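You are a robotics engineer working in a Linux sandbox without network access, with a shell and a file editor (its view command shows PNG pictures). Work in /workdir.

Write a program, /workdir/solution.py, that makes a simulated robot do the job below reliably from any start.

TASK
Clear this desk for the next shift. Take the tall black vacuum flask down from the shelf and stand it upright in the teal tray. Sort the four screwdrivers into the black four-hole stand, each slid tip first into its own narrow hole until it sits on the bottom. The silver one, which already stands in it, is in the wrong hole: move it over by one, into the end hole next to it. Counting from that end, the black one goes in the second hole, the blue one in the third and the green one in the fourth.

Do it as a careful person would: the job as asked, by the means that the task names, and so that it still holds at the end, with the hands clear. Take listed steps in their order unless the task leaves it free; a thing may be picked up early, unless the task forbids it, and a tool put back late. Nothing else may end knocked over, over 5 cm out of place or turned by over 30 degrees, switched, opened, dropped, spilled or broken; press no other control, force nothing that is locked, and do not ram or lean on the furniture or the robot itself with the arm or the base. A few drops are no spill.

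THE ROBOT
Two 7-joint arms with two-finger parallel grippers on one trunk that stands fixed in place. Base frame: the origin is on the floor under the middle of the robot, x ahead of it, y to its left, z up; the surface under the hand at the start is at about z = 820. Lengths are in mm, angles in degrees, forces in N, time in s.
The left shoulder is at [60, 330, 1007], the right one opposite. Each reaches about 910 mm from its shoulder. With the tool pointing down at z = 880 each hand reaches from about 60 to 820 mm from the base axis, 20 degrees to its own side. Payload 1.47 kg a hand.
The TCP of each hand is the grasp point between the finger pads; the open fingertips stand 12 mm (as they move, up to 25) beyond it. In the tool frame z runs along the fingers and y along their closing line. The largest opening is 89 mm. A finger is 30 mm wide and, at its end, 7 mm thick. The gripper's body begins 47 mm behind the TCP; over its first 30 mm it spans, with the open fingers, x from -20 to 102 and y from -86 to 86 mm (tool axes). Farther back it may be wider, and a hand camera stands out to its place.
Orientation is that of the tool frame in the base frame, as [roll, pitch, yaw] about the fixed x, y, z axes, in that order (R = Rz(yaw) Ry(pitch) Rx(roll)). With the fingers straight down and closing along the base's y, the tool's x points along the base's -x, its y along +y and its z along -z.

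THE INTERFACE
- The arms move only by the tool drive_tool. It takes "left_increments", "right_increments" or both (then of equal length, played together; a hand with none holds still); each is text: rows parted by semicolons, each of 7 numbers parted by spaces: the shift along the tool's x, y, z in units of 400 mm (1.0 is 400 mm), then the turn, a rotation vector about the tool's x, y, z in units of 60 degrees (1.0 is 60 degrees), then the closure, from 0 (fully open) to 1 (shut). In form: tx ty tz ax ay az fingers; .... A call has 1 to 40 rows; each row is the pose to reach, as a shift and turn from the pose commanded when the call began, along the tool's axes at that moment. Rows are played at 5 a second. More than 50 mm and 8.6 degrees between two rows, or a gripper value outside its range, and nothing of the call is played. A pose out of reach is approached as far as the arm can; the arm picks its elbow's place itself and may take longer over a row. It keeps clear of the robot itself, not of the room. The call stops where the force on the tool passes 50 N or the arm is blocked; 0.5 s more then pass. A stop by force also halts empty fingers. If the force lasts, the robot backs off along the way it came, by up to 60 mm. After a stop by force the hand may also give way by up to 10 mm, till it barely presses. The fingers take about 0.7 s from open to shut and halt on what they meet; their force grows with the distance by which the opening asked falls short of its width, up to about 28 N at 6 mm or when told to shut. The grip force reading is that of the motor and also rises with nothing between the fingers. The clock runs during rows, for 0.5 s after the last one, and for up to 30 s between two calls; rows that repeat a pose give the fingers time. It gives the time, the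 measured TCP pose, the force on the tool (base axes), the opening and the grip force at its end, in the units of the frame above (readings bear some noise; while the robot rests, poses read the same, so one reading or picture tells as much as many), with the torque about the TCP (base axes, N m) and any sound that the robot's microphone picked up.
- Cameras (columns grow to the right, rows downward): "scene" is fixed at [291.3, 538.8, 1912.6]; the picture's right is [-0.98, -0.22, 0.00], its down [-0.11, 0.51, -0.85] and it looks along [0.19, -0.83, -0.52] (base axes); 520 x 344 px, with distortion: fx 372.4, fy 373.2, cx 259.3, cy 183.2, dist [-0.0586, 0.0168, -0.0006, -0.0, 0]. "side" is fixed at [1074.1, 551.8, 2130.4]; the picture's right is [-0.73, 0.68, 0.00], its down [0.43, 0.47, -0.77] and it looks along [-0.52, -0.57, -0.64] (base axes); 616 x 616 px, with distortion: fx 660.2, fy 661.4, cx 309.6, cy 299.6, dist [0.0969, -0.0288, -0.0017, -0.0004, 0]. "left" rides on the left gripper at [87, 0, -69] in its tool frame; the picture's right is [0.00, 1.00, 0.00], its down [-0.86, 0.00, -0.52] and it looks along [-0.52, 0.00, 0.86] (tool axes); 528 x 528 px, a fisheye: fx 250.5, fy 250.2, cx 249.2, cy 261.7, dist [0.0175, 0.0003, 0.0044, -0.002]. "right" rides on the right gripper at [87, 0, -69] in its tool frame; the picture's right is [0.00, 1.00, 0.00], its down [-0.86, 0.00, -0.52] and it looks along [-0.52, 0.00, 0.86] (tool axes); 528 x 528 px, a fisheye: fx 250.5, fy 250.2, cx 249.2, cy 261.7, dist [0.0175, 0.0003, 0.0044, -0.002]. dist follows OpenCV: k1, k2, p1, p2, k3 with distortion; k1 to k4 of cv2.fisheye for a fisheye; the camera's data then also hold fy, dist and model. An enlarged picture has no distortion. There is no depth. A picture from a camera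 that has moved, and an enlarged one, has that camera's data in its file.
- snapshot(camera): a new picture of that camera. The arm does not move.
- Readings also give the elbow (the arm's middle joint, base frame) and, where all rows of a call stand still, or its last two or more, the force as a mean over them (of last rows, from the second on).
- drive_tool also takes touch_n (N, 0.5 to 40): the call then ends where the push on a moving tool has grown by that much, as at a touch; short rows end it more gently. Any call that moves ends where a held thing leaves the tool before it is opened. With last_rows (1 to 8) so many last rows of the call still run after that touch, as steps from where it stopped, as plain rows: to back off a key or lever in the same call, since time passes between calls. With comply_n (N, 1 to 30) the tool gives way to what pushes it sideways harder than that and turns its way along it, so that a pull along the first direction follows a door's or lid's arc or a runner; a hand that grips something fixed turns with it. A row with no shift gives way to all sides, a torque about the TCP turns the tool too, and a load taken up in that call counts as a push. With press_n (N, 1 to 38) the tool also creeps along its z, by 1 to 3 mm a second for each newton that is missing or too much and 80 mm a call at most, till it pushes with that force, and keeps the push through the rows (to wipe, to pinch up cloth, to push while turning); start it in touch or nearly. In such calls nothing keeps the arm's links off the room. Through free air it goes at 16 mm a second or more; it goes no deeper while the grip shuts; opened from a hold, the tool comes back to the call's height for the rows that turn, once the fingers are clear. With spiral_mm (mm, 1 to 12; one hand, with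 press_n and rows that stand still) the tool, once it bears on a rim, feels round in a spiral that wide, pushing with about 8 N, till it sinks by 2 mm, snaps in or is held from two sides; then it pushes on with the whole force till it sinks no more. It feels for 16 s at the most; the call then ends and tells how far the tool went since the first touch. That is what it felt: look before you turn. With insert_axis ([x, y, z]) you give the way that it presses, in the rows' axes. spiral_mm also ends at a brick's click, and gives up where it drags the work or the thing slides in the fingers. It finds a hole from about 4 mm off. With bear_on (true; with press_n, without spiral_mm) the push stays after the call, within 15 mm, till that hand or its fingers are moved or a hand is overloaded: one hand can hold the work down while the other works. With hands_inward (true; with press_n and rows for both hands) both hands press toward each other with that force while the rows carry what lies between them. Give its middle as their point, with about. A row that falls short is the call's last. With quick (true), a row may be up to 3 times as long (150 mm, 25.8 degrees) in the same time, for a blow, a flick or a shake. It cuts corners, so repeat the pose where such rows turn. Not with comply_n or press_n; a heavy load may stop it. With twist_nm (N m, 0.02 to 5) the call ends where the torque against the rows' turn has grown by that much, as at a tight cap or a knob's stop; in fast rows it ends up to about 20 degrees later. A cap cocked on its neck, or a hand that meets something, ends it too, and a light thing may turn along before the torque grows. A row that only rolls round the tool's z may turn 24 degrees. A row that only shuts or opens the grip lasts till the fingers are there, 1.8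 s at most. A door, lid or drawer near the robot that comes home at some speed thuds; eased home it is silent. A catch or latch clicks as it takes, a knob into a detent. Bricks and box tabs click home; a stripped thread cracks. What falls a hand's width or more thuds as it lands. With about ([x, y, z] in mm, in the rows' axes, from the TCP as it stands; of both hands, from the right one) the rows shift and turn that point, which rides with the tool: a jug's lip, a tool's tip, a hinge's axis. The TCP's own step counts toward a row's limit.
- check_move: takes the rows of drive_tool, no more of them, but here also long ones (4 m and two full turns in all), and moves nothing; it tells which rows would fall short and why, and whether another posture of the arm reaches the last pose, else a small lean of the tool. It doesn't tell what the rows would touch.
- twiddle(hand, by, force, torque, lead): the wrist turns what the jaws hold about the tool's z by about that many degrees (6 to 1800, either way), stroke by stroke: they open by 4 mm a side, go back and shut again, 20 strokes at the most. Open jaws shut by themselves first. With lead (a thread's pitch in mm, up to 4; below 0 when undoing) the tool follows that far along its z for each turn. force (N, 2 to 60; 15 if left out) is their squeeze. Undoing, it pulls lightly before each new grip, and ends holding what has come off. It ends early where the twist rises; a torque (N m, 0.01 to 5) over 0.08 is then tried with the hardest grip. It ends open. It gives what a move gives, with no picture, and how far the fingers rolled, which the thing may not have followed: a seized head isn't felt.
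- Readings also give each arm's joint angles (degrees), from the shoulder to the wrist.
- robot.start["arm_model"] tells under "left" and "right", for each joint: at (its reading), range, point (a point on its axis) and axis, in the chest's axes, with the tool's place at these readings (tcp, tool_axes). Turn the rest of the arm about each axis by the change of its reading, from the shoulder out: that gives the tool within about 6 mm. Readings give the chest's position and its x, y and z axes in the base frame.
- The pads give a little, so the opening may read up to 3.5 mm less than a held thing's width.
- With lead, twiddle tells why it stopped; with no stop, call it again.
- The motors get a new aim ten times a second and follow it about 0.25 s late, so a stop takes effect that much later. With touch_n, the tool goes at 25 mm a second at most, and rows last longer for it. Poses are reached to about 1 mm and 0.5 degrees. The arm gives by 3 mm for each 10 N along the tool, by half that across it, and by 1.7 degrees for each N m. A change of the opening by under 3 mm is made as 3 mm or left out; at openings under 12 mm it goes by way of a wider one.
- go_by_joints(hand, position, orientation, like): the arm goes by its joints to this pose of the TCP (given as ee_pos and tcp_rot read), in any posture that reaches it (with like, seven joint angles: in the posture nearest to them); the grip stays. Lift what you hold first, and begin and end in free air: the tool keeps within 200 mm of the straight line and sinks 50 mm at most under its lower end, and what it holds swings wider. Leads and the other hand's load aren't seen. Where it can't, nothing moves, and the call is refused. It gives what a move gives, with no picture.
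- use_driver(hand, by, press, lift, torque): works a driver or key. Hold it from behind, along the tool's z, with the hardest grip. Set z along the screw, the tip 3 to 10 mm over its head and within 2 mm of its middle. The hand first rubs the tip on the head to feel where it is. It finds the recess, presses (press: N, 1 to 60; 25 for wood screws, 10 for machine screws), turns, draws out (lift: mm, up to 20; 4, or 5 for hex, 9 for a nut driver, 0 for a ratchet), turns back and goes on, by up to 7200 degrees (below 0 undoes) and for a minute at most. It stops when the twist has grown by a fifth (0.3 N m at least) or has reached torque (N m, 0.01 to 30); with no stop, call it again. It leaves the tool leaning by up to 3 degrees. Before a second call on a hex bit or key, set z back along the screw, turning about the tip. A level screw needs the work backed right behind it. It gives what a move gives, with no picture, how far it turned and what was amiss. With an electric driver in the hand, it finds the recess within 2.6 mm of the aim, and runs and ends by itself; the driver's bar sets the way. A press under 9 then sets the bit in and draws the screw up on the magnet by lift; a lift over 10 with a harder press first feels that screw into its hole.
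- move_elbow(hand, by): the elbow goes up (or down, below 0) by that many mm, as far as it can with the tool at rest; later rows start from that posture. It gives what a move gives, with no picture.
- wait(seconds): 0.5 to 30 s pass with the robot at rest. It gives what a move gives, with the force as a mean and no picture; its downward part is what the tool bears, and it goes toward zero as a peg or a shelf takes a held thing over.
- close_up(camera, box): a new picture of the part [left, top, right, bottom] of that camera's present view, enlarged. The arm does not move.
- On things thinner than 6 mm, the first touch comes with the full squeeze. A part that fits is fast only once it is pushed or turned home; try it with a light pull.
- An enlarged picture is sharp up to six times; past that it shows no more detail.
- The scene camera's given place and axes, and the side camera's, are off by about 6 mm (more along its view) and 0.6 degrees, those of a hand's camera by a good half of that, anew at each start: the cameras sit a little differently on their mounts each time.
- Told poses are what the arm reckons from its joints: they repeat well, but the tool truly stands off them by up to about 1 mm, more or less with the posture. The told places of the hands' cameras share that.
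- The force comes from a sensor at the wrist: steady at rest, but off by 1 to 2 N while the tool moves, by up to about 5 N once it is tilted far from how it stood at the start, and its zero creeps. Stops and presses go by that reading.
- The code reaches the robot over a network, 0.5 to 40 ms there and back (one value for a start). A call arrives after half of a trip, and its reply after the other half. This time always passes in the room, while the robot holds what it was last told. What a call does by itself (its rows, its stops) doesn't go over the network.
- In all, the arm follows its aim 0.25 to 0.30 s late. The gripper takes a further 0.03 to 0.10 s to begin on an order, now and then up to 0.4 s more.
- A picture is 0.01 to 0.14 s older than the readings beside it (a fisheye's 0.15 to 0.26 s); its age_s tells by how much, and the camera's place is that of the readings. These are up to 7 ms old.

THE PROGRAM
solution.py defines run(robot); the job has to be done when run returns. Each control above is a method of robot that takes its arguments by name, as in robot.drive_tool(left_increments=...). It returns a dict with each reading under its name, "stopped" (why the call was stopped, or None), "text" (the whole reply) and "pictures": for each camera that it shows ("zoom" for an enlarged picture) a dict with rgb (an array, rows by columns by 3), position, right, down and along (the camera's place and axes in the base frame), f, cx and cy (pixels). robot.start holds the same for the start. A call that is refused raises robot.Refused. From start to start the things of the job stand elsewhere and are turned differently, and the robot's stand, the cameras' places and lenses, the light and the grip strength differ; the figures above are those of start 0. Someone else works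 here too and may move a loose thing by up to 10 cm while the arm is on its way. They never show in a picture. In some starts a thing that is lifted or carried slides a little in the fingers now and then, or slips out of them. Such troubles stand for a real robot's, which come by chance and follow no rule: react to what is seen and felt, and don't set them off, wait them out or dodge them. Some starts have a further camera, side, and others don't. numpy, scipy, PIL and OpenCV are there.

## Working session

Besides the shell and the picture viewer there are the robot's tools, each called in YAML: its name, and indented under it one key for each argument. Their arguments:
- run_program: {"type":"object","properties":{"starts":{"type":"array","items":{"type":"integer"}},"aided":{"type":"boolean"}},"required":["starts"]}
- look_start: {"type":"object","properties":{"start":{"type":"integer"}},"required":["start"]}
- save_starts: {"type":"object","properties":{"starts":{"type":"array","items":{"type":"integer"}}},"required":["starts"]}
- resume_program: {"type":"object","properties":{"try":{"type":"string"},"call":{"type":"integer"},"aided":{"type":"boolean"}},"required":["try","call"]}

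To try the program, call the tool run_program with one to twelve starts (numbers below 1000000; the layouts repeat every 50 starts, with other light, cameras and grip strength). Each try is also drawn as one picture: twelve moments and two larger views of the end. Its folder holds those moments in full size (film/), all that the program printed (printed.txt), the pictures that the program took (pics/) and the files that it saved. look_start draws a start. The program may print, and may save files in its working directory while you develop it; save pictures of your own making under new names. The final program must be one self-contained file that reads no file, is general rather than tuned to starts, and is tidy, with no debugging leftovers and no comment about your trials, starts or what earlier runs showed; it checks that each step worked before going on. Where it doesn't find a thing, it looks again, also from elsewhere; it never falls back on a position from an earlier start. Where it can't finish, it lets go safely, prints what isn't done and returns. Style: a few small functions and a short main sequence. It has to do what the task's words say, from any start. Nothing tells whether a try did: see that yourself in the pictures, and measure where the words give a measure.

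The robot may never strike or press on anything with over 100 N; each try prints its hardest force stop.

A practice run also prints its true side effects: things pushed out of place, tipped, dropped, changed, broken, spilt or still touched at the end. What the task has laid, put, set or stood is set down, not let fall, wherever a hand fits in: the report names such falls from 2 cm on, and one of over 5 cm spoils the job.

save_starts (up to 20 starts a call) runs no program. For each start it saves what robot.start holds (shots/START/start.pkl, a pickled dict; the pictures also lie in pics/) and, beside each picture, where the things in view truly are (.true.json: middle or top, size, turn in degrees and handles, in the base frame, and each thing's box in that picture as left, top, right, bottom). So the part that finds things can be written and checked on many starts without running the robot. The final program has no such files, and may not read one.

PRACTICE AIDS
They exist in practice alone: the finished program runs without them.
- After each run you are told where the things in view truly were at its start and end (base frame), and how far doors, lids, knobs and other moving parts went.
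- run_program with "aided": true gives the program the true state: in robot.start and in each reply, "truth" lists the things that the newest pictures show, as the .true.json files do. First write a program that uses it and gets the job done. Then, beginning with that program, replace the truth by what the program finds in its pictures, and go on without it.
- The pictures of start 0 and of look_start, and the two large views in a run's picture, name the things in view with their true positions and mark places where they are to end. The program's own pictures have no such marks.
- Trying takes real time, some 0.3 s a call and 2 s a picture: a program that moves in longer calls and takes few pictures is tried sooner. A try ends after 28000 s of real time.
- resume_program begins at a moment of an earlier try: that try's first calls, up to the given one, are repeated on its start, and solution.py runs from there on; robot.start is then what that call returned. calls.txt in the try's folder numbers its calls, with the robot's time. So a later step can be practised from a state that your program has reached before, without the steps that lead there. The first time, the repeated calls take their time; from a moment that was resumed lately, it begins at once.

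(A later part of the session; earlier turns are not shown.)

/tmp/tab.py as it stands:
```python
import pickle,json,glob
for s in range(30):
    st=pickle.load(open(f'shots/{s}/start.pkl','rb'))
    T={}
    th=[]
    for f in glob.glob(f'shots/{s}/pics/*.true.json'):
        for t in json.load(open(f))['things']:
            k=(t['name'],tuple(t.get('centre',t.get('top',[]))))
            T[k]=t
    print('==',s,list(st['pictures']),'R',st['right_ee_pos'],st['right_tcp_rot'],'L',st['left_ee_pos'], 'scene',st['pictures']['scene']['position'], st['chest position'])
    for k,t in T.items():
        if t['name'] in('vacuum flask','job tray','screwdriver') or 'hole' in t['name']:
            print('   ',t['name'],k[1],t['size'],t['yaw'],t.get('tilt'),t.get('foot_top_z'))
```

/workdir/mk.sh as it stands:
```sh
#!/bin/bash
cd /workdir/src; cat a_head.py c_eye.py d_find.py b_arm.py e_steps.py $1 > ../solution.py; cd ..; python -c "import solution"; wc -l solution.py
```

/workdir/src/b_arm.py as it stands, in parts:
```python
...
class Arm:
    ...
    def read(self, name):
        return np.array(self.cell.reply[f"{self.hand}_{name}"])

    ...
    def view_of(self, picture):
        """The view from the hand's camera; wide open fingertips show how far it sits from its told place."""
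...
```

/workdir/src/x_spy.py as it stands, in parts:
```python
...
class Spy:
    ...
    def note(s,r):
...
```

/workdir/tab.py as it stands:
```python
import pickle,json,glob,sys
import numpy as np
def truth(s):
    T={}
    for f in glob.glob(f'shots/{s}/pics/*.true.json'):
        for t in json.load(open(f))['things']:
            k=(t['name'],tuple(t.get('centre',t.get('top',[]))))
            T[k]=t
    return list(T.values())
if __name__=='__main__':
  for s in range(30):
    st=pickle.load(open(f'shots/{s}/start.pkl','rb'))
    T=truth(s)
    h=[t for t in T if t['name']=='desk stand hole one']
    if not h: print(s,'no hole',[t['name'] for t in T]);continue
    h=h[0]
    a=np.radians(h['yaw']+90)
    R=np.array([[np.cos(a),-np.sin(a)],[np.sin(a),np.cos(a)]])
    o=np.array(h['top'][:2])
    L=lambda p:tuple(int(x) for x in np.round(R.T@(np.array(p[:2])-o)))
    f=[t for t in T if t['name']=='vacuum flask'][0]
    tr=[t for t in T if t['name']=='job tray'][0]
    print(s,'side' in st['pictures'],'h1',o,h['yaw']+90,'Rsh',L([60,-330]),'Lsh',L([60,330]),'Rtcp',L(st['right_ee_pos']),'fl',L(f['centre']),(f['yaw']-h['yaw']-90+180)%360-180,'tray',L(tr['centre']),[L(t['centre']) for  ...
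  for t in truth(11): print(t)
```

```bash
cd /workdir; cat src/c_eye.py src/d_find.py
```

```text
# ---------------------------------------------------------------- seeing

Found = namedtuple("Found", "frame score")


class View:
    """A picture with its camera's place, and how strongly each of its pixels shows each tone."""

    def __init__(self, picture, to_desk):
        self.picture = picture
        axes = np.array([picture["right"], picture["down"], picture["along"]]).T
        self.frame = to_desk @ pose(axes, picture["position"])
        rgb = cv2.GaussianBlur(picture["rgb"].astype(np.float32), (0, 0), 0.6)
        red, green, blue = np.log(rgb + 20).transpose(2, 0, 1)
        cool, bluish = np.clip((green - red - 0.15) / 0.35, 0, 1), blue - green
        dark = -np.log(rgb.mean(2) + 20) / 1.5
        self.tones = {
            "dark": dark,
            "black": dark - np.clip((np.ptp([red, green, blue], axis=0) - 0.25) / 0.3, 0, 1),
            "blue": cool * np.clip((bluish - 0.15) / 0.2, 0, 1),
            "teal": cool * np.clip((0.3 - np.abs(bluish)) / 0.15, 0, 1),
            "green": cool * np.clip((-bluish - 0.15) / 0.15, 0, 1),
            "yellow": np.clip((np.minimum(red, green) - blue - 0.4) / 0.4, 0, 1)}
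        self.shown = np.ones(rgb.shape[:2], np.float32)
        if picture["model"] == "fisheye":
            rows, columns = np.indices(self.shown.shape)
            self.shown[np.hypot(columns - picture["cx"], rows - picture["cy"]) > 1.05 * picture["f"]] = 0

    def project(self, points):
        """The pixels (column, row) of points."""
        local = ((points - self.frame[:3, 3]) @ self.frame[:3, :3]).astype(np.float32)
        k, off_axis = self.picture["dist"], np.hypot(local[..., 0], local[..., 1]) + 1e-6
        angle = np.arctan2(off_axis, local[..., 2])
        if self.picture["model"] == "fisheye":
            radius = angle * np.polyval([k[3], k[2], k[1], k[0], 1], np.minimum(angle, 1.3) ** 2)
        else:
            slope = np.tan(np.minimum(angle, 1.4))
            radius = slope * np.polyval([k[4], k[1], k[0], 1], np.minimum(slope, 1) ** 2)
        scale = np.array([self.picture["f"], self.picture["fy"]])
        return local[..., :2] * (radius / off_axis)[..., None] * scale + (self.picture["cx"], self.picture["cy"])

    def sample(self, tone, points):
        """The tone at the points (rows, points, 3), and whether the picture shows them."""
        pixels = self.project(points).astype(np.float32)
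        return [cv2.remap(image, pixels, None, cv2.INTER_LINEAR) for image in (self.tones[tone], self.shown)]

    def hide(self, frame, low, high):
        """Ignores what lies behind a box, given in that frame."""
        corners = apply(frame, grid(*np.linspace(low, high, 5).T))
        cv2.fillConvexPoly(self.shown, cv2.convexHull(self.project(corners).round().astype(np.int32)), 0)

    def contrast(self, tone, outline, frames, reach, core=0.0):
        """For each frame of a thing, how much more of the tone there is just inside its outline than outside.

        What is seen against the thing's core, a cylinder about its z axis, does not count.
        """
        point, first, second, radius = outline[:, :3], outline[:, 3:6], outline[:, 6:9], outline[:, 9:]
        eye = np.einsum("nji,nj->ni", frames[:, :3, :3], self.frame[:3, 3] - frames[:, :3, 3])
        distance = np.linalg.norm(point - eye[:, None], axis=2, keepdims=True)
        ray = (point - eye[:, None]) / distance
        on_first, on_second = (ray * first).sum(2, keepdims=True), (ray * second).sum(2, keepdims=True)
        out = unit(np.where(radius > 0, np.cross(first, ray), first * (abs(on_second) + 1e-6) + second * abs(on_first)))
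        reach = np.maximum(reach, distance / self.picture["f"])
        inside = point + out * np.where(radius > 0, np.maximum(radius - reach, 0), -reach)
        (inner, inner_shown), (outer, outer_shown) = (
            self.sample(tone, points @ frames[:, :3, :3].transpose(0, 2, 1) + frames[:, None, :3, 3])
            for points in (inside, point + out * (radius + reach)))
        beside_core = np.abs(np.cross(ray, inside)[..., 2]) >= core * np.hypot(ray[..., 0], ray[..., 1])
        gain = np.tanh(4 * (inner - outer)) * (inner_shown * outer_shown > 0.99) * beside_core
        weaker_side = np.minimum(gain, gain[:, np.arange(len(outline)) ^ 1])
        gain = np.where((0 < radius[:, 0]) & (radius[:, 0] <= DRIVER_R), weaker_side, gain)
        facing = (on_first * on_second <= 0)[..., 0]
        return (gain * facing).sum(1) / (facing.sum(1) + 1e-6)


# An outline is made of pairs of rows (point, first, second, radius). They stand for the two sides of a rod (its
# direction and radius), for an edge (the normals of its faces) or for a flat mark's border (its outward direction).

def rod(start, end, radii, count):
    points, radii = np.linspace(start, end, count), np.linspace(*np.broadcast_to(radii, 2), count)
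    direction = unit(points[-1] - points[0])
    return np.array([[*p, *side * direction, 0, 0, 0, r] for p, r in zip(points, radii) for side in (-1, 1)])


def edge(start, end, first, second=(0, 0, 0), count=8):
    return np.array([[*point, *first, *second, 0] for point in np.linspace(start, end, count)])


def rim(height, radius, face, count=24):
    """The edge of a disc on the z axis that faces up (1) or down (-1)."""
    spokes = [turn("z", angle)[:, 0] for angle in np.arange(count) * 360 / count]
    return np.array([[*radius * spoke + height * UP, *spoke, *face * UP, 0] for spoke in spokes])


def border(middle, size, face=0, count=8):
    """The level rectangle around a flat mark (face 0), a box's top (1) or its bottom (-1)."""
    sides, half = [], np.array([*size, 0]) / 2
    for out in ((1, 0, 0), (0, 1, 0), (-1, 0, 0), (0, -1, 0)):
        along = 0.8 * half * np.cross(UP, out)
        sides.append(edge(middle + half * out - along, middle + half * out + along, out, face * UP, count))
    return np.vstack(sides)


def box(size, height):
    uprights = [edge((x * size[0] / 2, y * size[1] / 2, 5), (x * size[0] / 2, y * size[1] / 2, height - 5),
                     (x, 0, 0), (0, y, 0), int(height // 15)) for x, y in grid((-1, 1), (-1, 1))]
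    return np.vstack([border(0 * UP, size, -1), border(height * UP, size, 1), *uprights])


def nudges(changes, pivot=(0, 0, 0)):
    """The frames that shift by (x, y, z) and turn about the pivot by a rotation vector, given as rows of six."""
    frames = np.tile(np.eye(4), (len(changes), 1, 1))
    frames[:, :3, :3] = Rotation.from_rotvec(changes[:, 3:], degrees=True).as_matrix()
    frames[:, :3, 3] = changes[:, :3] + pivot - frames[:, :3, :3] @ pivot
    return frames


def places(xs, ys, z, yaws):
    """The frames of something that stands level at height z, at all of these places."""
    return nudges(grid(xs, ys, [z], [0], [0], yaws))


def match(views, looks, frames, reach):
    """How well a thing's looks (weight, tone, outline[, core]) fit the views in each of the frames, up to 1."""
    return np.concatenate([sum(weight * view.contrast(tone, outline, frames[first:first + 500], reach, *core)
                               for view in views for weight, tone, outline, *core in looks)
                           for first in range(0, len(frames), 500)]) / len(views)


def fit(views, looks, guesses, spread, reaches, pivot=(0, 0, 0)):
    """The frame in which the looks fit best: the best of the guesses, refined at ever shorter reaches."""
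    guesses = np.reshape(guesses, (-1, 4, 4))
    frame = guesses[match(views, looks, guesses, reaches[0]).argmax()]
    for reach in reaches:
        change = climb(lambda tries: match(views, looks, frame @ nudges(tries, pivot), reach),
                       np.zeros(6), np.multiply(spread, reach / reaches[0]), 7, 80)
        frame = frame @ nudges(change[None], pivot)[0]
    return Found(frame, match(views, looks, frame[None], 2.5 * reaches[-1])[0])


# ---------------------------------------------------------------- finding things
# The flask's frame is at its foot with x towards the handle; a screwdriver's is at its tip with z towards
# the cap; the stand's has y towards its first hole.

FINGERTIPS = np.vstack([part for side in (-1, 1) for part in (
    edge((14.5, 48 * side, 10.3), (14.5, 52 * side, 10.3), (1, 0, 0), UP, 4),
    edge((11, 45.6 * side, 11), (-11, 45.6 * side, 11), (0, -side, 0), UP),
    edge((-16, 45.6 * side, 8), (-16, 45.6 * side, -10), (0, -side, 0), (-1, 0, 0)),
    edge((14.5, 52.6 * side, 9), (14.5, 52.6 * side, 0), (0, side, 0), (1, 0, 0), 6))])
MAT = border(MAT_MIDDLE, MAT_SIZE, count=20)
STATION = np.vstack([edge(STATION_MIDDLE + out - 0.8 * along, STATION_MIDDLE + out + 0.8 * along, unit(out), count=4)
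                     for half in [np.diag([0, STATION_SIZE[1], STATION_SIZE[0]])[1:] / 2]
                     for out, along in (*itertools.permutations(half), *itertools.permutations(-half))])
TRAY = box(TRAY_SIZE, TRAY_RIM - MAT_Z)
FLASK_BODY = np.vstack([rod((0, 0, 25), (0, 0, 165), (48.5, 49.5), 10), rod((0, 0, 178), (0, 0, 194), FLASK_R, 3),
                        rim(FLASK_H, 40, 1), rim(2, 46, -1)])
FLASK_HANDLE = np.vstack([rod((BAR_AT, 0, 80), (BAR_AT, 0, 150), BAR_R, 8), rod((56, 0, 170), (70, 0, 168), BAR_R, 3),
                          rod((58, 0, 50), (72, 0, 56), BAR_R, 3)])
FLASK_LOOKS = [(0.5, "dark", FLASK_BODY), (0.5, "dark", FLASK_HANDLE, FLASK_R + 3)]
FLASK_BALLS = grid([0], [0], [FLASK_R + 10, FLASK_H / 2], [FLASK_R])
HOLES = np.array([(0, (1.5 - hole) * HOLE_PITCH, HOLE_FLOOR - DESK_Z) for hole in range(4)])
STAND = box(STAND_SIZE, STAND_TOP - DESK_Z)
MOUTHS = np.vstack([border(hole + (STAND_TOP - HOLE_FLOOR) * UP, (17, 17), count=3) for hole in HOLES])
HANDLE = rod((0, 0, 52), (0, 0, 109), DRIVER_R, 6)
CAP = np.vstack([rod((0, 0, 114), (0, 0, 121), DRIVER_R, 2), rim(DRIVER_LEN, 6, 1, 8)])
POINT = np.vstack([rod((0, 0, 41), (0, 0, 45), (3, 5), 2), rod((0, 0, 10), (0, 0, 34), 1.3, 3), rim(40, 2, -1, 4)])
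MIDDLE = 82 * UP
LYING = backed(pose(turn("y", 90), DRIVER_R * UP), MIDDLE[2])
SHELF_PLACES = places(range(140, 225, 4), range(-620, -130, 4), SHELF_Z, [0])
DESK_PLACES = places(range(6, 240, 8), range(-560, 0, 8), DESK_Z, range(0, 180, 12))


def hide_gripper(view, tool, opening):
    half, tip = opening / 2, fingertip(opening)
    view.hide(tool, (-20, -90, -66), (40, 90, -47))
    for side in (-1, 1):
        view.hide(tool, (-17, side * (half - 0.5), -30), (17, side * (half + 13), tip + 1))
        view.hide(tool, (-19, side * (half + 1), -60), (19, side * (half + 30), tip - 36))
        view.hide(tool, (-19, side * (half + 1), -70), (19, side * (half + 56), tip - 62))


def find_fingertips(view, tool):
    """The tool's frame, as its own camera sees it with the fingers wide open."""
    guesses = tool @ nudges(grid(*[np.arange(-10, 11, 2)] * 3, [0], [0], [0]))
    return fit([view], [(1, "dark", FINGERTIPS)], guesses, (1.5, 1.5, 1.5, 0, 0, 0), (1.5, 0.7, 0.3))


def find_desk(views):
    """The desk's frame, anywhere before the robot: by the blue mat, the tray on it and the yellow station above."""
    tray = border(MAT_MIDDLE - (40, 150, 0), TRAY_SIZE)
    guesses = places(range(200, 1150, 50), range(-950, 1000, 50), 0, range(-100, 101, 10)) @ flat(-170, -120, 0)
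    return fit(views, [(0.4, "blue", MAT[::2]), (0.35, "teal", tray), (0.25, "yellow", STATION)],
               guesses, (30, 30, 0, 0, 0, 6), (50, 20, 8), (170, 120, 0))


def find_mat(views):
    """The desk's frame more exactly, from the mat's borders."""
    return fit(views, [(1, "blue", MAT)], np.eye(4), (20, 20, 0, 0, 0, 3), (25, 10, 4, 1.5), (170, 120, 0))


def find_tray(view):
    guesses = places(range(40, 300, 20), range(-100, 300, 20), MAT_Z, range(-90, 90, 15))
    return fit([view], [(1, "teal", TRAY)], guesses, (10, 10, 0, 0, 0, 6), (12, 5, 1.5))


def find_stand(view, last):
    """The stand, the same way round as when it was last seen."""
    yaw = 0 if last is None else yaw_of(last)
    anywhere = places(range(20, 240, 10), range(-330, 120, 10), DESK_Z, yaw + np.arange(-84, 90, 12))
    return max((fit([view], [(0.5, "dark", STAND), (0.5, "dark", MOUTHS)], guesses, (5, 5, 0, 0, 0, 4), (6, 3, 0.8))
                for guesses in (anywhere, last) if guesses is not None), key=lambda found: found.score)


def find_flask(views, guesses, sizes=3):
    """The flask standing upright at one of the guessed places; its handle may point anywhere."""
    likely = guesses[np.argsort(-match(views, FLASK_LOOKS[:1], guesses, sizes))[:25]]
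    frame = fit(views, FLASK_LOOKS, likely[:, None] @ places([0], [0], 0, range(0, 360, 3)),
                (2, 2, 0, 0, 0, 3), (3, 1.5, 0.8)).frame
    return Found(frame, match(views, [(1, "dark", FLASK_BODY)], frame[None], 3)[0])


def find_lying(view, name, guesses):
    """The screwdriver of that colour, lying on the desk."""
    looks = [(0.5, name.replace("silver", "black"), HANDLE), (0.5, "dark", np.vstack([HANDLE, CAP]))]
    rough = fit([view], looks, guesses @ LYING, (0, 4, 5, 6, 0, 0), (5, 2), MIDDLE).frame
    ends = [fit([view], looks + [(0.2, "dark", POINT)], rough @ flip, (0, 1, 4, 2, 0, 0), (2, 0.7), MIDDLE)
            for flip in nudges(grid([0], [0], [0], [0, 180], [0], [0]), MIDDLE)]
    frame, score = max(ends, key=lambda found: found.score)
    return Found(frame, score * (colour_of(view, frame) == name))


def find_standing(view, stand, hole):
    """The screwdriver in that hole, which may lean a little or not be right down."""
    guesses = stand @ pose(np.eye(3), HOLES[hole]) @ nudges(grid([0], [0], range(0, 40, 5), (-2, 0, 2), (-2, 0, 2), [0]))
    return fit([view], [(1, "dark", CAP)], guesses, (0, 0, 2, 0.5, 0.5, 0), (3, 1))


def colour_of(view, driver):
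    """Which screwdriver that is: the black one's handle is darker than its cap, the silver one's lighter."""
    axis = apply(driver, grid([0], [0], np.arange(80, 122, 2)))[None]
    blue, green, dark = (view.sample(tone, axis)[0][0] for tone in ("blue", "green", "dark"))
    if max(blue.mean(), green.mean()) > 0.2:
        return "blue" if blue.mean() > green.mean() else "green"
    return "black" if np.quantile(dark[:-5], 0.75) > dark[-3:].mean() else "silver"
```

```bash
cd /workdir; cat src/b_arm.py src/x_spy.py
```

```text
# ---------------------------------------------------------------- the robot

class Cell:
    """The robot at the desk, with what it has seen there."""

    def __init__(self, robot):
        self.robot, self.reply = robot, robot.start
        self.to_desk = np.eye(4)
        self.arms = self.right, self.left = Arm(self, "right"), Arm(self, "left")
        self.things, self.holes, self.view = {}, [], None

    def place_desk(self, desk):
        """From now on everything is reckoned in that frame."""
        self.to_desk = np.linalg.inv(desk) @ self.to_desk
        for arm in self.arms:
            arm.chain = Chain(self.robot.start, arm.hand, self.to_desk)

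    def obstacles(self, without=()):
        """The furniture, and the things where they were last seen."""
        return ([block(np.eye(4), *corners) for corners in FURNITURE]
                + [block(frame, *BOUNDS[name]) for name, frame in self.things.items() if name not in without])

    def room(self, way, balls, without=()):
        """How near balls that ride along the way come to any obstacle."""
        return gaps(placed(in_rows(way), balls), balls[:, 3], self.obstacles(without)).min()


class Arm:
    """One arm with its gripper and camera. It works while the other one rests where it began."""

    def __init__(self, cell, hand):
        self.cell, self.hand, self.chain = cell, hand, None
        self.home, self.opening = self.joints(), FULL_OPENING
        self.trail = []                                 # the way it has come with what it holds
        self.camera_error = Found(np.zeros(3), 0.5)
        self.view_of(cell.robot.start["pictures"][hand])

    def read(self, name):
        return np.array(self.cell.reply[f"{self.hand}_{name}"])

    def joints(self):
        return self.read("joint angles")

    def width(self):
        return float(self.read("grip_width"))

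    def tool(self):
        rotation = Rotation.from_euler("xyz", self.read("tcp_rot"), degrees=True).as_matrix()
        return self.cell.to_desk @ pose(rotation, self.read("ee_pos"))

    def fellow(self):
        return self.cell.left if self is self.cell.right else self.cell.right

    def obstacles(self, without=()):
        tools, centres, radii = self.fellow().chain.link_balls(self.fellow().home[None])
        return [*self.cell.obstacles(without), block(tools[0], (-55, -86, -150), (120, 86, 25)),
                *(block(np.eye(4), centre - radius, centre + radius) for centre, radius in zip(centres[0], radii))]

    # Looking

    def view_of(self, picture):
        """The view from the hand's camera; wide open fingertips show how far it sits from its told place."""
        view, tool = View(picture, self.cell.to_desk), self.tool()
        if self.width() > FULL_OPENING - 1:
            seen = find_fingertips(view, tool)
            if seen.score > self.camera_error.score:
                self.camera_error = Found((tool - seen.frame)[:3, 3] @ tool[:3, :3], seen.score)
        view.frame = shifted(view.frame, tool[:3, :3] @ self.camera_error.frame)
        hide_gripper(view, tool, self.width())
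        return view

    def look(self):
        self.cell.reply = self.cell.robot.snapshot(camera=self.hand)
        return self.view_of(self.cell.reply["pictures"][self.hand])

    def look_at(self, point, bearing, slope, distance, dip):
        """A view of the point from about that bearing, slope and distance."""
        changes = sorted(grid((0, 15, -15, 30, -30, 45), (0, 10, 20), (0, -50, 50)), key=lambda c: np.abs(c) @ (1, 2, 0.3))
        ways = ([viewpoint(point, bearing + swing, slope + steeper, distance + farther, dip + steeper)]
                for swing, steeper, farther in changes)
        way = self.choose((way for way in ways if self.cell.room(way, hand_balls(self.width())) > 30), lambda way: way)
        if way is None:
            raise Trouble(f"the {self.hand} hand has no place to look from")
        self.travel(way)
        return self.look()

    # Moving in straight lines

    def play(self, steps, **options):
        """One call of rows, given as poses in the present tool frame; tells why it was stopped, if it was."""
        turns = Rotation.from_matrix(steps[:, :3, :3]).as_rotvec(degrees=True)
        rows = np.column_stack([steps[:, :3, 3] / 400, turns / 60, np.full(len(steps), 1 - self.opening / FULL_OPENING)])
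        options[f"{self.hand}_increments"] = "; ".join(" ".join(f"{value:.5f}" for value in row) for row in rows)
        self.cell.reply = self.cell.robot.drive_tool(**options)
        if self.trail and self.width() < 5:
            self.trail = []
            raise Trouble(f"the {self.hand} hand lost what it held")
        return self.cell.reply["stopped"]

    def drive(self, *poses, step=35.0, **options):
        """Moves the tool through the poses; tells why it was stopped, if it was."""
        rows = in_rows([self.tool(), *poses, poses[-1]], step)[1:]
        for part in np.split(rows, range(40, len(rows), 40)):
            stopped = self.play(np.linalg.inv(self.tool()) @ part, **options)
            if self.trail:
                self.trail += list(part[:np.abs(part - self.tool()).sum((1, 2)).argmin() + 1])
            if stopped:
                return stopped
        return None

    def move(self, *poses, step=35.0):
        """As drive, through what should be free air."""
        rows = in_rows([self.tool(), *poses])
        if self.chain.trace(self.joints()[None], rows, self.obstacles(self.cell.things), hand_balls(self.width())) < -8:
            raise Trouble(f"the {self.hand} arm has no room for its next move")
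        stopped = self.drive(*poses, step=step)
        if stopped or np.linalg.norm((self.tool() - poses[-1])[:3, 3]) > 8:
            raise Trouble(f"the {self.hand} arm fell short of its aim: {stopped or 'out of reach'}")

    def height_over(self, aim):
        return (self.tool() - aim)[2, 3]

    # Gripping

    def grip(self, opening):
        self.opening = opening
        self.play(STILL)

    def seize(self, thickness):
        """Shuts the fingers on something that thick."""
        self.grip(0)
        if abs(self.width() - thickness) > 4:
            raise Trouble(f"the {self.hand} hand shut to {self.width():.0f} mm, not to {thickness:.0f}")
        self.trail = [self.tool()]

    def release(self):
        """Opens and draws back; from a handle, a little lower and level, so as not to hook it."""
        at_handle, self.trail = self.width() > BAR_R + DRIVER_R + 0.8, []
        self.grip(NARROW_OPENING)
        here, back = self.tool(), -self.tool()[:3, 2]
        if at_handle and abs(back[2]) < 0.35:
            here, back = shifted(here, -14 * UP), unit(back * (1, 1, 0))
        self.move(here, shifted(here, 75 * back), step=12)

    def let_go(self):
        """Takes what the hand holds back the way it came, sets it down there and lets go."""
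        if self.trail:
            way_back = [tool for tool in self.trail[::-1] if np.linalg.norm((tool - self.trail[0])[:3, 3]) > 20]
            way_down = [shifted(self.trail[0], height * UP) for height in (20, -10)]
            self.drive(*way_back, way_down[0])
            self.drive(way_down[1], step=4, touch_n=4)
        if self.opening == 0:
            self.release()

    # Planning

    def rate(self, way, blocks):
        """The postures from which the way can be driven, best first, and the slack that each leaves."""
        now = self.joints()
        postures = self.chain.postures_at(way[0], now)
        if not len(postures) or len(way) > 1 and not len(self.chain.postures_at(way[-2], now)):
            return postures[:0], np.zeros(0)
        slack = self.chain.trace(postures, in_rows(way), blocks, hand_balls(self.width()))
        slack = np.where(np.abs(postures[:, None] - postures).max(2) < 10, slack, np.inf).min(1)
        order = np.argsort(0.04 * np.linalg.norm(postures - now, axis=1) - np.minimum(slack, AMPLE))
        return postures[order], slack[order]

    def choose(self, options, way_of, without=()):
        """The first option whose way leaves ample slack, else the best; None if none can be driven."""
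        blocks, best, top = self.obstacles(without), None, SCANT
        for option in options:
            slack = self.rate(way_of(option), blocks)[1].max(initial=0)
            if slack > top:
                best, top = option, slack
            if top >= AMPLE - 15:
                break
        return best

    def route(self, goal):
        """Postures that lead clear of everything from the present one to the goal, or None."""
        now, blocks, balls = self.joints(), self.obstacles(), hand_balls(self.width())
        ends = self.chain.slack(np.array([now, goal]), blocks, balls, True)

        def shortfall(vias, count, margin):
            knots = np.concatenate([np.tile(now, (len(vias), 1)), vias, np.tile(goal, (len(vias), 1))], 1)
            blend = np.maximum(1 - np.abs(np.linspace(0, 3, count)[:, None] - np.arange(4)), 0)
            way = blend @ knots.reshape(-1, 4, 7)
            slack = self.chain.slack(way.reshape(-1, 7), blocks, balls, True).reshape(len(vias), -1)
            from_ends = np.stack([np.abs(way - end).max(2) for end in (now, goal)], 2)
            return np.maximum(np.minimum(margin, (ends - 4 + from_ends).min(2)) - slack, 0), way

        def score(vias):
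            lack, way = shortfall(vias, 28, AMPLE)
            return -(lack ** 2).mean(1) - 0.05 * np.linalg.norm(np.diff(way, axis=1), axis=2).sum(1)

        straight = np.concatenate([(2 * now + goal) / 3, (now + 2 * goal) / 3])
        if not shortfall(straight[None], 100, AMPLE - 10)[0].any():
            return [goal]
        for spread in (25, 50, 70):
            guesses = straight + np.tile(RNG.normal(size=(200, 7)), 2) * spread * RNG.uniform(size=(200, 1))
            vias = climb(score, guesses, spread * 0.6, rounds=9, count=60)
            if not shortfall(vias[None], 150, AMPLE - 20)[0].any():
                return [vias[:7], vias[7:], goal]
        return None

    def hop_to(self, goal):
        """Goes by the joints to the posture, in hops too short to stray from a clear route; False if there is none."""
        knots = self.route(goal)
        for a, b in zip([self.joints()] + (knots or []), knots or []):
            for posture in np.linspace(a, b, int(np.abs(b - a).max() / 35) + 2)[1:]:
                tool = np.linalg.inv(self.cell.to_desk) @ self.chain.forward(posture[None])[0][0]
                angles = Rotation.from_matrix(tool[:3, :3]).as_euler("xyz", degrees=True)
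                try:
                    self.cell.reply = self.cell.robot.go_by_joints(
                        hand=self.hand, position=tool[:3, 3].tolist(), orientation=angles.tolist(), like=posture.tolist())
                except self.cell.robot.Refused:
                    return False
                if self.cell.reply["stopped"]:
                    raise Trouble(f"the {self.hand} arm was stopped on its way: {self.cell.reply['stopped']}")
        return bool(knots)

    def rest(self):
        if np.abs(self.joints() - self.home).max() > 15 and not any(self.hop_to(self.home) for _ in range(3)):
            raise Trouble(f"the {self.hand} arm found no route out of the way")

    def travel(self, way, without=()):
        """Goes to the way's first pose, in a posture from which the rest of it can be driven."""
        self.fellow().rest()
        postures, slack = self.rate(way, self.obstacles(without))
        postures = postures[slack > 0]
        for _ in range(6):
            if len(postures) and self.hop_to(postures[0]):
                return self.move(way[0])
            postures = postures[np.abs(postures - postures[:1]).max(1) > 25]
        raise Trouble(f"the {self.hand} arm found no clear route")


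# ---- development logger
import pickle,time,builtins,sys,traceback
LOG=open('log.txt','w')
np.set_printoptions(precision=1,suppress=True,linewidth=220)
def log(*a): builtins.print(*a,file=LOG,flush=True)
def print(*a): builtins.print(*a);log('>>>',*a)
class Spy:
    def __init__(s,robot):
        s.robot=robot;s.start=robot.start;s.Refused=robot.Refused;s.n=0;s.T={};s.pics=[];s.drivers=[];s.to=None;s.cell=None;s.last=robot.start
        h=[t for t in robot.start.get('truth',[]) if t['name']=='desk stand hole one']
        if h:
            h=h[0];s.to=np.linalg.inv(flat(h['top'][0],h['top'][1],h['yaw']+90)@flat(-110,60,0));s.yaw=h['yaw']+90;s.note(robot.start)
            log('truth',s.state())
    def note(s,r):
        if s.to is None or 'truth' not in r: return
        drivers=[]
        for t in r['truth']:
            if t['name'] in('vacuum flask','job tray','desk stand hole one'):
                v=np.r_[apply(s.to,t.get('centre',t.get('top'))),(t['yaw']-s.yaw+180)%360-180,t.get('tilt',0)]
                if t['name']=='vacuum flask': v[:3]-=(23*np.cos(np.radians(v[3])),23*np.sin(np.radians(v[3])),106)
                s.T[t['name'].split()[1]]=v
            if t['name']=='screwdriver': drivers.append(np.r_[apply(s.to,t['centre']),(t['yaw']-s.yaw+180)%360-180,t['tilt']])
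        s.drivers=drivers
    def state(s): return ' '.join(f'{k}{v.round().astype(int).tolist()}' for k,v in s.T.items())+' sd'+''.join(str(d.round().astype(int).tolist()) for d in s.drivers)
    def __getattr__(s,name):
        def call(**kw):
            old=dict(s.T);od=s.drivers;s.n+=1
            f=sys._getframe(1);names=[]
            while f and f.f_code.co_name!='_run':
                if f.f_code.co_name not in('wrapped','attempt','<genexpr>','play'): names.append(f.f_code.co_name)
                f=f.f_back
            where='/'.join(names[::-1])
            try: r=getattr(s.robot,name)(**kw)
            except s.Refused as e: log('  REFUSED',s.n,where,str(e)[:150]);raise
            s.note(r);s.last=r
            hand=kw.get('hand',kw.get('camera','left' if 'left_increments' in kw else 'right'));hand=hand if hand in('left','right') else 'right'
            to=s.cell.to_desk;p=apply(to,r[hand+'_ee_pos']);arm=getattr(s.cell,hand)
            held=bool(arm.trail)
            for k in old:
                if np.abs(old[k]-s.T[k])[:4].max()>2.5 and not(k=='flask' and (held or 'roll' in where and 'travel' not in where)): log('  CHANGE',s.n,where,k,old[k],s.T[k],'tcp',p)
            if not held and len(od)==len(s.drivers):
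                for a,b in zip(od,s.drivers):
                    if a[4]>45 and b[4]>45 and 2.5<np.abs(a-b)[:4].max() and abs(abs(a-b)[1]-50)>2: log('  CHANGE',s.n,where,'driver',a,b,'tcp',p)
            if r.get('stopped'): log('  STOP',s.n,where,p,r['stopped'][:90])
            if 'press_n' in kw: log('  PRESS',s.n,where,p,r['text'][:160].replace('\n',' '))
            if held and s.to is not None:
                T=s.to@pose(Rotation.from_euler('xyz',r[hand+'_tcp_rot'],degrees=True).as_matrix(),r[hand+'_ee_pos']);I=np.linalg.inv(T)
                if 'move_flask' in where or 'sort' not in where and r[hand+'_grip_width']>14.4: log('   held',s.n,p.round(),'flask',s.T['flask'],'dz',round(T[2,3]-s.T['flask'][2],1),'w',r[hand+'_grip_width'],'Fz',r[hand+'_contact_force'][2])
                else:
                    for d in s.drivers:
                        if np.linalg.norm(d[:3]-T[:3,3])<65: log('   held',s.n,p.round(),apply(I,d[:3]),d[4],'w',r[hand+'_grip_width'])
            if name=='snapshot':
                s.pics.append((f'{s.n} '+'/'.join(n for n in names[::-1] if n not in('look','look_at')),hand,to,dict(r,pictures=None),r['pictures'][kw['camera']],arm.camera_error[0]))
            return r
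        return call
def short(v):
    if isinstance(v,Found): return short(v.frame)+f' s={v.score:.2f}'
    if isinstance(v,np.ndarray) and v.shape==(4,4):
        return str(np.r_[v[:3,3],yaw_of(v) if abs(v[2,2])>.7 else np.degrees(np.arctan2(v[1,2],v[0,2]))])
    if isinstance(v,tuple) and len(v)==2 and isinstance(v[0],Arm):
        c=v[1];return v[0].hand+(f' swing {c.swing}' if isinstance(c,Sorting) else f' dip {-np.degrees(np.arcsin(c.hold[2,2])):.0f} goal {short(c.goal)}')
    return str(v)
def traced(name,before=False):
    fn=globals()[name]
    def wrapped(*a,**k):
        words=[x for x in a if isinstance(x,(str,int))]
        if before: log(SPY.n,f't={SPY.last["time_s"]:.0f}','==',name,*words,SPY.state() if name=='survey' else '')
        r=fn(*a,**k)
        if not before or r is not None: log('  ',SPY.n,name,*words,short(r))
        return r
    globals()[name]=wrapped
for n in 'find_desk find_mat find_tray find_stand find_flask find_lying find_standing plan_carry plan_sorting check_flask colour_of slide_in'.split():
    if n!='colour_of': traced(n)
for n in 'locate_desk survey move_flask roll_flask sort_driver'.split(): traced(n,True)
_init=Cell.__init__
def init(self,robot): SPY.cell=self;_init(self,robot)
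Cell.__init__=init
_run=run
_run.__code__=_run.__code__.replace(co_name='_run')
def run(robot):
    global SPY
    SPY=Spy(robot);t=time.process_time()
    try: _run(SPY)
    except Exception: print(traceback.format_exc())
    finally:
        log('END',SPY.n,'calls t',SPY.last['time_s'],'cpu',round(time.process_time()-t),SPY.state(),'cam',SPY.cell.right.camera_error,SPY.cell.left.camera_error)
        pickle.dump(SPY.pics,open('pics.pkl','wb'))
```

```bash
cd /workdir; cat src/e_steps.py; cat pv.py dev.py
```

```text
# ---------------------------------------------------------------- looking the desk over

def locate_desk(cell):
    """Finds the desk frame: roughly in the first pictures, then closely by the mat."""
    views = [View(picture, cell.to_desk) for picture in cell.robot.start["pictures"].values()]
    desk = find_desk(views)
    for arm, swing in itertools.product(cell.arms, (60, -120, 60)):
        if desk.score * len(views) < 0.7:
            arm.drive(arm.tool() @ flat(0, 0, swing))
            views.append(arm.look())
            desk = find_desk(views)
    if desk.score * len(views) < 0.7:
        raise Trouble("the desk is nowhere to be seen")
    cell.place_desk(desk.frame)
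    cell.things["flask"] = find_flask([View(p, cell.to_desk) for p in cell.robot.start["pictures"].values()],
                                      SHELF_PLACES, sizes=6).frame
    for bearing in (35, 60, 10):
        mat = find_mat([cell.right.look_at(MAT_MIDDLE - (60, 250, 0), bearing, 70, 430, 55)])
        if mat.score > 0.4:
            return cell.place_desk(mat.frame)
    raise Trouble("the mat is nowhere to be seen")


def search(cell, name, finder, least):
    """Finds the thing in the last view of the desk, or else looks for it from elsewhere."""
    for lookout in (None, *LOOKOUTS):
        if lookout:
            cell.view = cell.right.look_at(*lookout)
        found = finder(cell.view)
        if found.score > least:
            cell.things[name] = found.frame
            return found.frame
    raise Trouble(f"the {name} one is nowhere to be seen" if name in DRIVER_ORDER else f"the {name} is nowhere to be seen")


def read_holes(cell, stand):
    """Notes which screwdriver stands in each hole; gives the names of those that are right down in their own."""
    cell.holes, seated = [None] * 4, []
    for hole in range(4):
        found = find_standing(cell.view, stand, hole)
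        if found.score > 0.5:
            name = cell.holes[hole] = colour_of(cell.view, found.frame)
            cell.things[name] = found.frame
            if name == DRIVER_ORDER[hole] and found.frame[2, 3] < HOLE_FLOOR + 12:
                seated.append(name)
    return seated


def survey(cell):
    """Looks the desk over; gives the things that are not yet where they belong, in the order of the job."""
    last = cell.things.get("stand")
    cell.right.grip(NARROW_OPENING)
    cell.view = cell.right.look_at((MAT_MIDDLE * (0.7, -0.4, 1) if last is None else last[:3, 3]) + 70 * UP, *STAND_VIEW)
    tray = search(cell, "tray", find_tray, 0.5)
    flask = find_flask([cell.view], tray @ places(range(-56, 57, 4), range(-20, 21, 4), TRAY_FLOOR - MAT_Z, [0]))
    in_tray = cell.things["flask"][2, 3] < TRAY_RIM and flask.score > 0.4
    stand = search(cell, "stand", lambda view: find_stand(view, last), 0.5)
    done = read_holes(cell, stand)
    if last is None and cell.holes[2] == "silver":
        cell.things["stand"] = stand @ flat(0, 0, 180)
        done = read_holes(cell, cell.things["stand"])
    for name in set(DRIVER_ORDER) - set(cell.holes):
        found = find_lying(cell.view, name, DESK_PLACES)
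        if found.score > 0.7:
            cell.things[name] = found.frame
        else:
            cell.things.pop(name, None)
    return [name for name in ("flask", *DRIVER_ORDER) if name not in done + ["flask"] * bool(in_tray)]


# ---------------------------------------------------------------- the flask

Carry = namedtuple("Carry", "flask hold goal")      # the flask's frame, the tool in that frame, the flask's goal


def locate_flask(cell):
    """Looks at the flask from its two sides: where it was last seen, or else wherever it may stand."""
    last = cell.things["flask"][:3, 3]
    for x, y, z in (last, (195, -300, SHELF_Z), (195, -480, SHELF_Z), (120, -400, DESK_Z), (130, 105, MAT_Z)):
        slope, guesses = (10, SHELF_PLACES) if z > TRAY_RIM else (35, places(range(0, 330, 4), range(-600, 290, 4), z, [0]))
        views = [cell.right.look_at((x, y, z + 110), bearing, slope, 310, max(slope - 20, 0)) for bearing in (25, -20)]
        found = find_flask(views, guesses)
        if found.score > 0.4:
            cell.things["flask"] = found.frame
            return found.frame
    raise Trouble("the flask is nowhere to be seen standing")


def carry_way(carry):
    """From before the handle, out from under all that hangs, down before the goal and onto it, and away."""
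    (x, y, z), (goal_x, goal_y, goal_z) = carry.flask[:3, 3], carry.goal[:3, 3]
    yaw, goal_yaw, high = yaw_of(carry.flask), yaw_of(carry.goal), max(z + 30, 990)
    stops = [carry.flask, flat(x, y, yaw, z + 30), flat(20, y, yaw, z + 30), flat(20, y, yaw, high),
             flat(0, (y + goal_y) / 2, (yaw + goal_yaw) / 2, (high + 990) / 2), flat(10, goal_y, goal_yaw, 900),
             shifted(carry.goal, (-22, 0, 38)), carry.goal]
    way = [stop @ carry.hold for stop in stops]
    return [backed(way[0], 90), *way, backed(way[-1], 75)]


def choose_carry(cell, arm, flask, goals):
    """How the arm can take the flask by its handle to one of the goals (x, y, z, the fingers' heading), or None."""
    side, without = np.sign(yaw_of(flask)), ("flask", "tray")
    holds = [backed(pose(heading(-90 * side, dip), (BAR_AT, 0, BAR_GRIP)), 12) for dip in (12, 0, -12)]
    carries = [Carry(flask, hold, flat(x, y, yaw + 90 * side, z)) for hold in holds for x, y, z, yaw in goals]
    return arm.choose((carry for carry in carries
                       if cell.room(carry_way(carry), hand_balls(NARROW_OPENING), without) > 6
                       and cell.room([carry.goal], FLASK_BALLS, without) > 5), carry_way, without)


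def plan_carry(cell, flask):
    """An arm and its carry: into the tray, or to a place on the desk from which the other arm gets it there."""
    x, y, _ = apply(cell.things["tray"], (-10, 0, 0))
    in_tray = [(x, y, TRAY_FLOOR, yaw) for yaw in (20, 5, 30, -15, -35)]
    for arm in cell.arms:
        carry = choose_carry(cell, arm, flask, in_tray)
        if carry:
            return arm, carry
    for x, y, yaw in RELAYS:
        carry = choose_carry(cell, cell.right, flask, [(x, y, DESK_Z, yaw)])
        if carry and choose_carry(cell, cell.left, carry.goal, in_tray):
            return cell.right, carry
    return None


def roll_flask(cell, flask):
    """Rolls the flask a little way along the wall, which turns its handle to where a hand can take it."""
    (x, y, z), yaw, arm = flask[:3, 3], yaw_of(flask), cell.right
    runs = [(np.radians(np.sign(yaw) * aim - yaw) * FLASK_R, np.sign(yaw) * aim) for aim in (100, 112, 88, 124)]
    run = next((run for run, aim in runs if z > TRAY_RIM and -555 < y - run < -172
                and plan_carry(cell, flat(WALL_X - FLASK_R, y - run, aim, z))), None)
    if run is None:
        raise Trouble("no hand can get at the flask's handle")
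    run, front = np.clip(run, -35, 35), WALL_X - 2 * FLASK_R
    way = [backed(pose(heading(0, 10), (depth, y + side * run, z + 65)), fingertip(0))
           for depth, side in ((x - 120, 0.5), (x - FLASK_R - 5, 0.5), (front + 8, 0.5), (front, -1.5), (front - 70, -1.5))]
    arm.travel(way, ["flask"])
    check_flask(arm, flask)
    arm.grip(0)
    arm.move(way[1], step=20)
    arm.drive(way[2], step=5, touch_n=12)
    arm.drive(shifted(arm.tool(), (0, -2 * run, 0)), step=4, press_n=9)
    arm.drive(backed(arm.tool(), 70), step=20)
    arm.grip(NARROW_OPENING)
    cell.things["flask"] = flat(WALL_X - FLASK_R, y - run, yaw + np.degrees(run / FLASK_R), z)


def check_flask(arm, flask):
    """A last look from close by; gives the flask's frame more exactly."""
    view = arm.look()
    found = find_flask([view], flask @ places(range(-110, 111, 4), range(-110, 111, 4), 0, [0]))
    if found.score < 0.25 or np.linalg.norm((found.frame - flask)[:3, 3]) > 10:
        raise Trouble("the flask is not where it was")
    return fit([view], FLASK_LOOKS, flask, (3, 3, 0, 0, 0, 1), (4, 2, 0.8)).frame


def move_flask(cell):
    """Takes the flask by its handle and stands it in the tray, or does what must come before that."""
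    flask = locate_flask(cell)
    plan = plan_carry(cell, flask)
    if not plan:
        return roll_flask(cell, flask)
    arm, carry = plan
    arm.grip(NARROW_OPENING)
    arm.travel(carry_way(carry), ("flask", "tray"))
    before, grasp, lifted, *across, over, down, _ = carry_way(carry._replace(flask=check_flask(arm, flask)))
    arm.move(before, grasp, step=15)
    arm.seize(2 * BAR_R)
    arm.move(lifted, step=6)
    arm.move(*across, over, step=25)
    touched = arm.drive(shifted(over, -32 * UP), shifted(down, 6 * UP), shifted(down, -8 * UP), step=4, touch_n=5)
    if not touched or arm.height_over(down) > 16:
        raise Trouble("the flask did not come down on its place")
    cell.things["flask"] = arm.tool() @ np.linalg.inv(carry.hold)
    cell.things["flask"][2, 3] = carry.goal[2, 3]
    return arm.release()


# ---------------------------------------------------------------- the screwdrivers

Sorting = namedtuple("Sorting", "driver hold stand hole swing")     # swing: the fingers' heading across the stand


def upright(stand, hole, swing):
    return stand @ pose(turn("z", swing), HOLES[hole])


def sorting_way(sorting):
    """From before the screwdriver, up, to a view of the stand, over the hole and into it, and away."""
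    grasp, seated = sorting.driver @ sorting.hold, upright(*sorting[2:]) @ sorting.hold
    lookout = viewpoint(sorting.stand[:3, 3] + 75 * UP, yaw_of(sorting.stand) + sorting.swing, 65, 290, 45)
    return [backed(grasp, 85), grasp, shifted(grasp, 92 * UP), lookout, shifted(seated, 92 * UP), seated, backed(seated, 75)]


def plan_sorting(cell, name):
    """An arm and how it takes that screwdriver, from the desk or from a wrong hole, to its own hole."""
    stand, hole = cell.things["stand"], DRIVER_ORDER.index(name)
    if cell.holes[hole] not in (None, name):
        raise Trouble(f"the {cell.holes[hole]} screwdriver is in the {name} one's hole")
    if name in cell.holes:
        hold = backed(pose(heading(0, 30), DRIVER_GRIP * UP), 10)
        options = [Sorting(upright(stand, cell.holes.index(name), swing), hold, stand, hole, swing) for swing in SWINGS]
    else:
        driver = search(cell, name, lambda view: find_lying(view, name, DESK_PLACES), 0.7)
        hold = backed(pose(heading(0), DRIVER_GRIP * UP), 19.4)
        options = [Sorting(driver, hold, stand, hole, swing) for swing in SWINGS]
    options = [option for option in options if cell.room(sorting_way(option), hand_balls(20), [name]) > -3]
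    for arm in cell.arms:
        sorting = arm.choose(options, sorting_way)
        if sorting:
            return arm, sorting
    raise Trouble(f"no hand can get the {name} screwdriver to its hole")


def check_driver(cell, arm, name, sorting):
    """A last look from close by; gives the screwdriver's frame more exactly."""
    if name in cell.holes:
        found = find_stand(arm.look(), sorting.stand)
        driver, least = upright(found.frame, cell.holes.index(name), sorting.swing), 0.3
    else:
        found = find_lying(arm.look(), name, DESK_PLACES)
        driver, least = found.frame, 0.7
    if found.score < least or np.linalg.norm(((driver - sorting.driver) @ sorting.hold)[:3], axis=0) @ (40, 0, 0, 1) > 15:
        raise Trouble(f"the {name} screwdriver is not where it was")
    return driver


def slide_in(cell, arm, sorting):
    """Looks at the stand and lowers the held screwdriver into its hole; tells whether it sits on the bottom."""
    arm.move(sorting_way(sorting._replace(stand=cell.things["stand"]))[3], step=25)
    found = find_stand(arm.look(), cell.things["stand"])
    if found.score < 0.4:
        return False
    cell.things["stand"] = found.frame
    over, seated = sorting_way(sorting._replace(stand=found.frame))[4:6]
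    arm.move(over, step=25)
    touched = arm.drive(shifted(seated, -7 * UP), step=5, touch_n=4)
    if touched and arm.height_over(seated) > 15:
        arm.play(STILL, press_n=8, spiral_mm=6, insert_axis=(-UP @ seated[:3, :3]).tolist())
    if touched and -5.5 < arm.height_over(seated) < 20:
        return True
    arm.drive(shifted(arm.tool(), -arm.height_over(over) * UP), step=15)
    return False


def sort_driver(cell, name):
    """Takes that screwdriver by its handle and slides it tip first into its hole."""
    arm, sorting = plan_sorting(cell, name)
    arm.grip(WIDE_OPENING)
    arm.travel(sorting_way(sorting))
    before, grasp, lifted = sorting_way(sorting._replace(driver=check_driver(cell, arm, name, sorting)))[:3]
    arm.move(before, grasp, step=15)
    arm.seize(2 * DRIVER_R)
    arm.move(lifted, step=15)
    if not any(slide_in(cell, arm, sorting) for _ in range(3)):
        raise Trouble(f"the {name} screwdriver did not go into its hole")
    cell.things[name] = upright(cell.things["stand"], sorting.hole, 0)
    arm.release()


# ---------------------------------------------------------------- the job

def attempt(cell, step, *arguments):
    """Does the step and gives what it gives; if it goes wrong, says so, frees the hands and gives None."""
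    try:
        return step(cell, *arguments)
    except (Trouble, cell.robot.Refused) as trouble:
        print(f"Trouble: {trouble}.")
    for arm in cell.arms:
        with contextlib.suppress(Trouble, cell.robot.Refused):
            arm.let_go()
    return None


def run(robot):
    cell, tries = Cell(robot), Counter()
    undone = ["flask", *DRIVER_ORDER]
    attempt(cell, locate_desk)
    while cell.right.chain and tries["survey"] < 3:
        seen = attempt(cell, survey)
        if seen is None:
            tries["survey"] += 1
            continue
        undone = seen
        name = next((name for name in undone if tries[name] < TRIES[name]), None)
        if name is None:
            break
        tries[name] += 1
        attempt(cell, move_flask) if name == "flask" else attempt(cell, sort_driver, name)
    print(f"Not done: {', '.join(undone)}." if undone else "Done: the flask is in the tray, the screwdrivers are sorted.")
# pv.py RUN cols idx... : montage of a logged run's pictures
import sys,pickle,cv2,glob,numpy as np
P=pickle.load(open(glob.glob(f'/workdir/runs/{sys.argv[1]}*/pics.pkl')[0],'rb'))
if len(sys.argv)<3: print([(i,p[0]) for i,p in enumerate(P)]);sys.exit()
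cols=int(sys.argv[2]);ims=[]
for i in map(int,sys.argv[3:]):
    im=(255*(P[i][4]['rgb'][...,::-1]/255.)**.8).astype(np.uint8)[:430,10:500].copy();cv2.putText(im,f'{i}:'+P[i][0][-38:],(5,15),0,.5,(0,255,255),1);ims.append(im)
while len(ims)%cols: ims.append(ims[0]*0)
cv2.imwrite('/workdir/v/m.png',np.vstack([np.hstack(ims[i:i+cols]) for i in range(0,len(ims),cols)]))
import pickle,json,glob,time,sys
import numpy as np
np.set_printoptions(precision=1,suppress=True,linewidth=200)
from tab import truth
def load(*parts):
    g={}
    exec(compile('\n'.join(open(f'/workdir/src/{p}.py').read() for p in parts),'sol','exec'),g)
    return g
def start(s): return pickle.load(open(f'/workdir/shots/{s}/start.pkl','rb'))
def true_desk(T):
    h=[t for t in T if t['name']=='desk stand hole one'][0]
    a=np.radians(h['yaw']+90);D=np.eye(4);D[:2,:2]=[[np.cos(a),-np.sin(a)],[np.sin(a),np.cos(a)]]
    D[:2,3]=np.array(h['top'][:2])+D[:2,:2]@[-110,60];return D
def true_flask(T,D):
    f=[t for t in T if t['name']=='vacuum flask'][0]
    c=D[:3,:3].T@(np.array(f['centre'])-D[:3,3]);y=(f['yaw']-np.degrees(np.arctan2(D[1,0],D[0,0]))+180)%360-180
    return np.array([c[0]-23*np.cos(np.radians(y)),c[1]-23*np.sin(np.radians(y)),y])
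def run_views(g,run,calib=True):
    """list of (tag,view,tool,width,truth dict) of an aided run"""
    to,P=pickle.load(open(f'/workdir/runs/{run}/pics.pkl','rb'));out=[];best=(np.zeros(3),0)
    for tag,hand,T,w,c,tr,rep in P[:3]:
        if w>87 and calib:
            T=tool_of(g,c,to);f=g['find_fingertips'](g['View'](c,to),T);e=((T[:3,3]-f[0][:3,3])@T[:3,:3],f[1])
            if e[1]>best[1]: best=e
    for tag,hand,T,w,c,tr,rep in P:
        T=tool_of(g,c,to);v=g['View'](c,to);v.frame[:3,3]+=T[:3,:3]@best[0];g['hide_gripper'](v,T,w)
        yaw0=-np.degrees(np.arctan2(to[1,0],to[0,0]));D={}
        for t in tr:
            if 'yaw' in t: D.setdefault(t['name'],[]).append(np.r_[g['apply'](to,t.get('centre',t.get('top'))),g['wrap'](t['yaw']-yaw0),t.get('tilt',0)])
        out.append((tag,v,T,w,D))
    return out,best
def tool_of(g,c,to):
    F=to@g['pose'](np.array([c['right'],c['down'],c['along']]).T,c['position'])
    a=np.arctan2(.52,.857);M=g['pose'](np.array([[0,1,0],[-np.cos(a),0,-np.sin(a)],[-np.sin(a),0,np.cos(a)]]).T,(87,0,-69))
    return F@np.linalg.inv(M)
def draw(g,v,items,scale=2):
    import cv2
    im=(255*(v.picture['rgb'][...,::-1]/255.)**.7).astype(np.uint8);im[v.shown<.5]=im[v.shown<.5]*np.array([.6,.6,1])+np.array([0,0,0])
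    im=cv2.resize(im,None,fx=scale,fy=scale,interpolation=cv2.INTER_CUBIC)
    for o,F in items:
        eye=F[:3,:3].T@(v.frame[:3,3]-F[:3,3]);ray=g['unit'](o[:,:3]-eye)
        p=o[:,:3]+g['unit'](np.cross(o[:,3:6],ray))*o[:,9:];k=(ray*o[:,3:6]).sum(1)*(ray*o[:,6:9]).sum(1)<=0
        for u in v.project(g['apply'](F,p[k])): cv2.circle(im,tuple(((u+.5)*scale-.5).round().astype(int).tolist()),1,(0,255,255),-1)
    return im

def xyz(F): return np.r_[F[:2,3],np.degrees(np.arctan2(F[1,0],F[0,0]))]
def wr(v): v=np.array(v,float);v[-1]=(v[-1]+180)%360-180;return v
def flask_of(f): return np.r_[f[0]-23*np.cos(np.radians(f[3])),f[1]-23*np.sin(np.radians(f[3])),f[3]]
```

```bash
cd /workdir; python - <<'E'
import re
p='src/b_arm.py';s=open(p).read()
s=s.replace('''        self.cell.reply = self.cell.robot.snapshot(camera=self.hand)
        return self.view_of(self.cell.reply["pictures"][self.hand])
''','''        return self.view_of(self.cell.robot.snapshot(camera=self.hand)["pictures"][self.hand])
''');open(p,'w').write(s)
p='src/x_spy.py';s=open(p).read()
s=s.replace("            s.note(r);s.last=r\n","            s.note(r);ret=r\n            if name=='snapshot': r=dict(s.last,pictures=r['pictures'],truth=r.get('truth'),stopped=None)\n            else: s.last=r\n")
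s=s.replace("            return r\n        return call","            return ret\n        return call")
s=s.replace("if s.to is None or 'truth' not in r: return","if s.to is None or not r.get('truth'): return")
open(p,'w').write(s)
E
./mk.sh x_spy.py
```

```text
1134 solution.py
```

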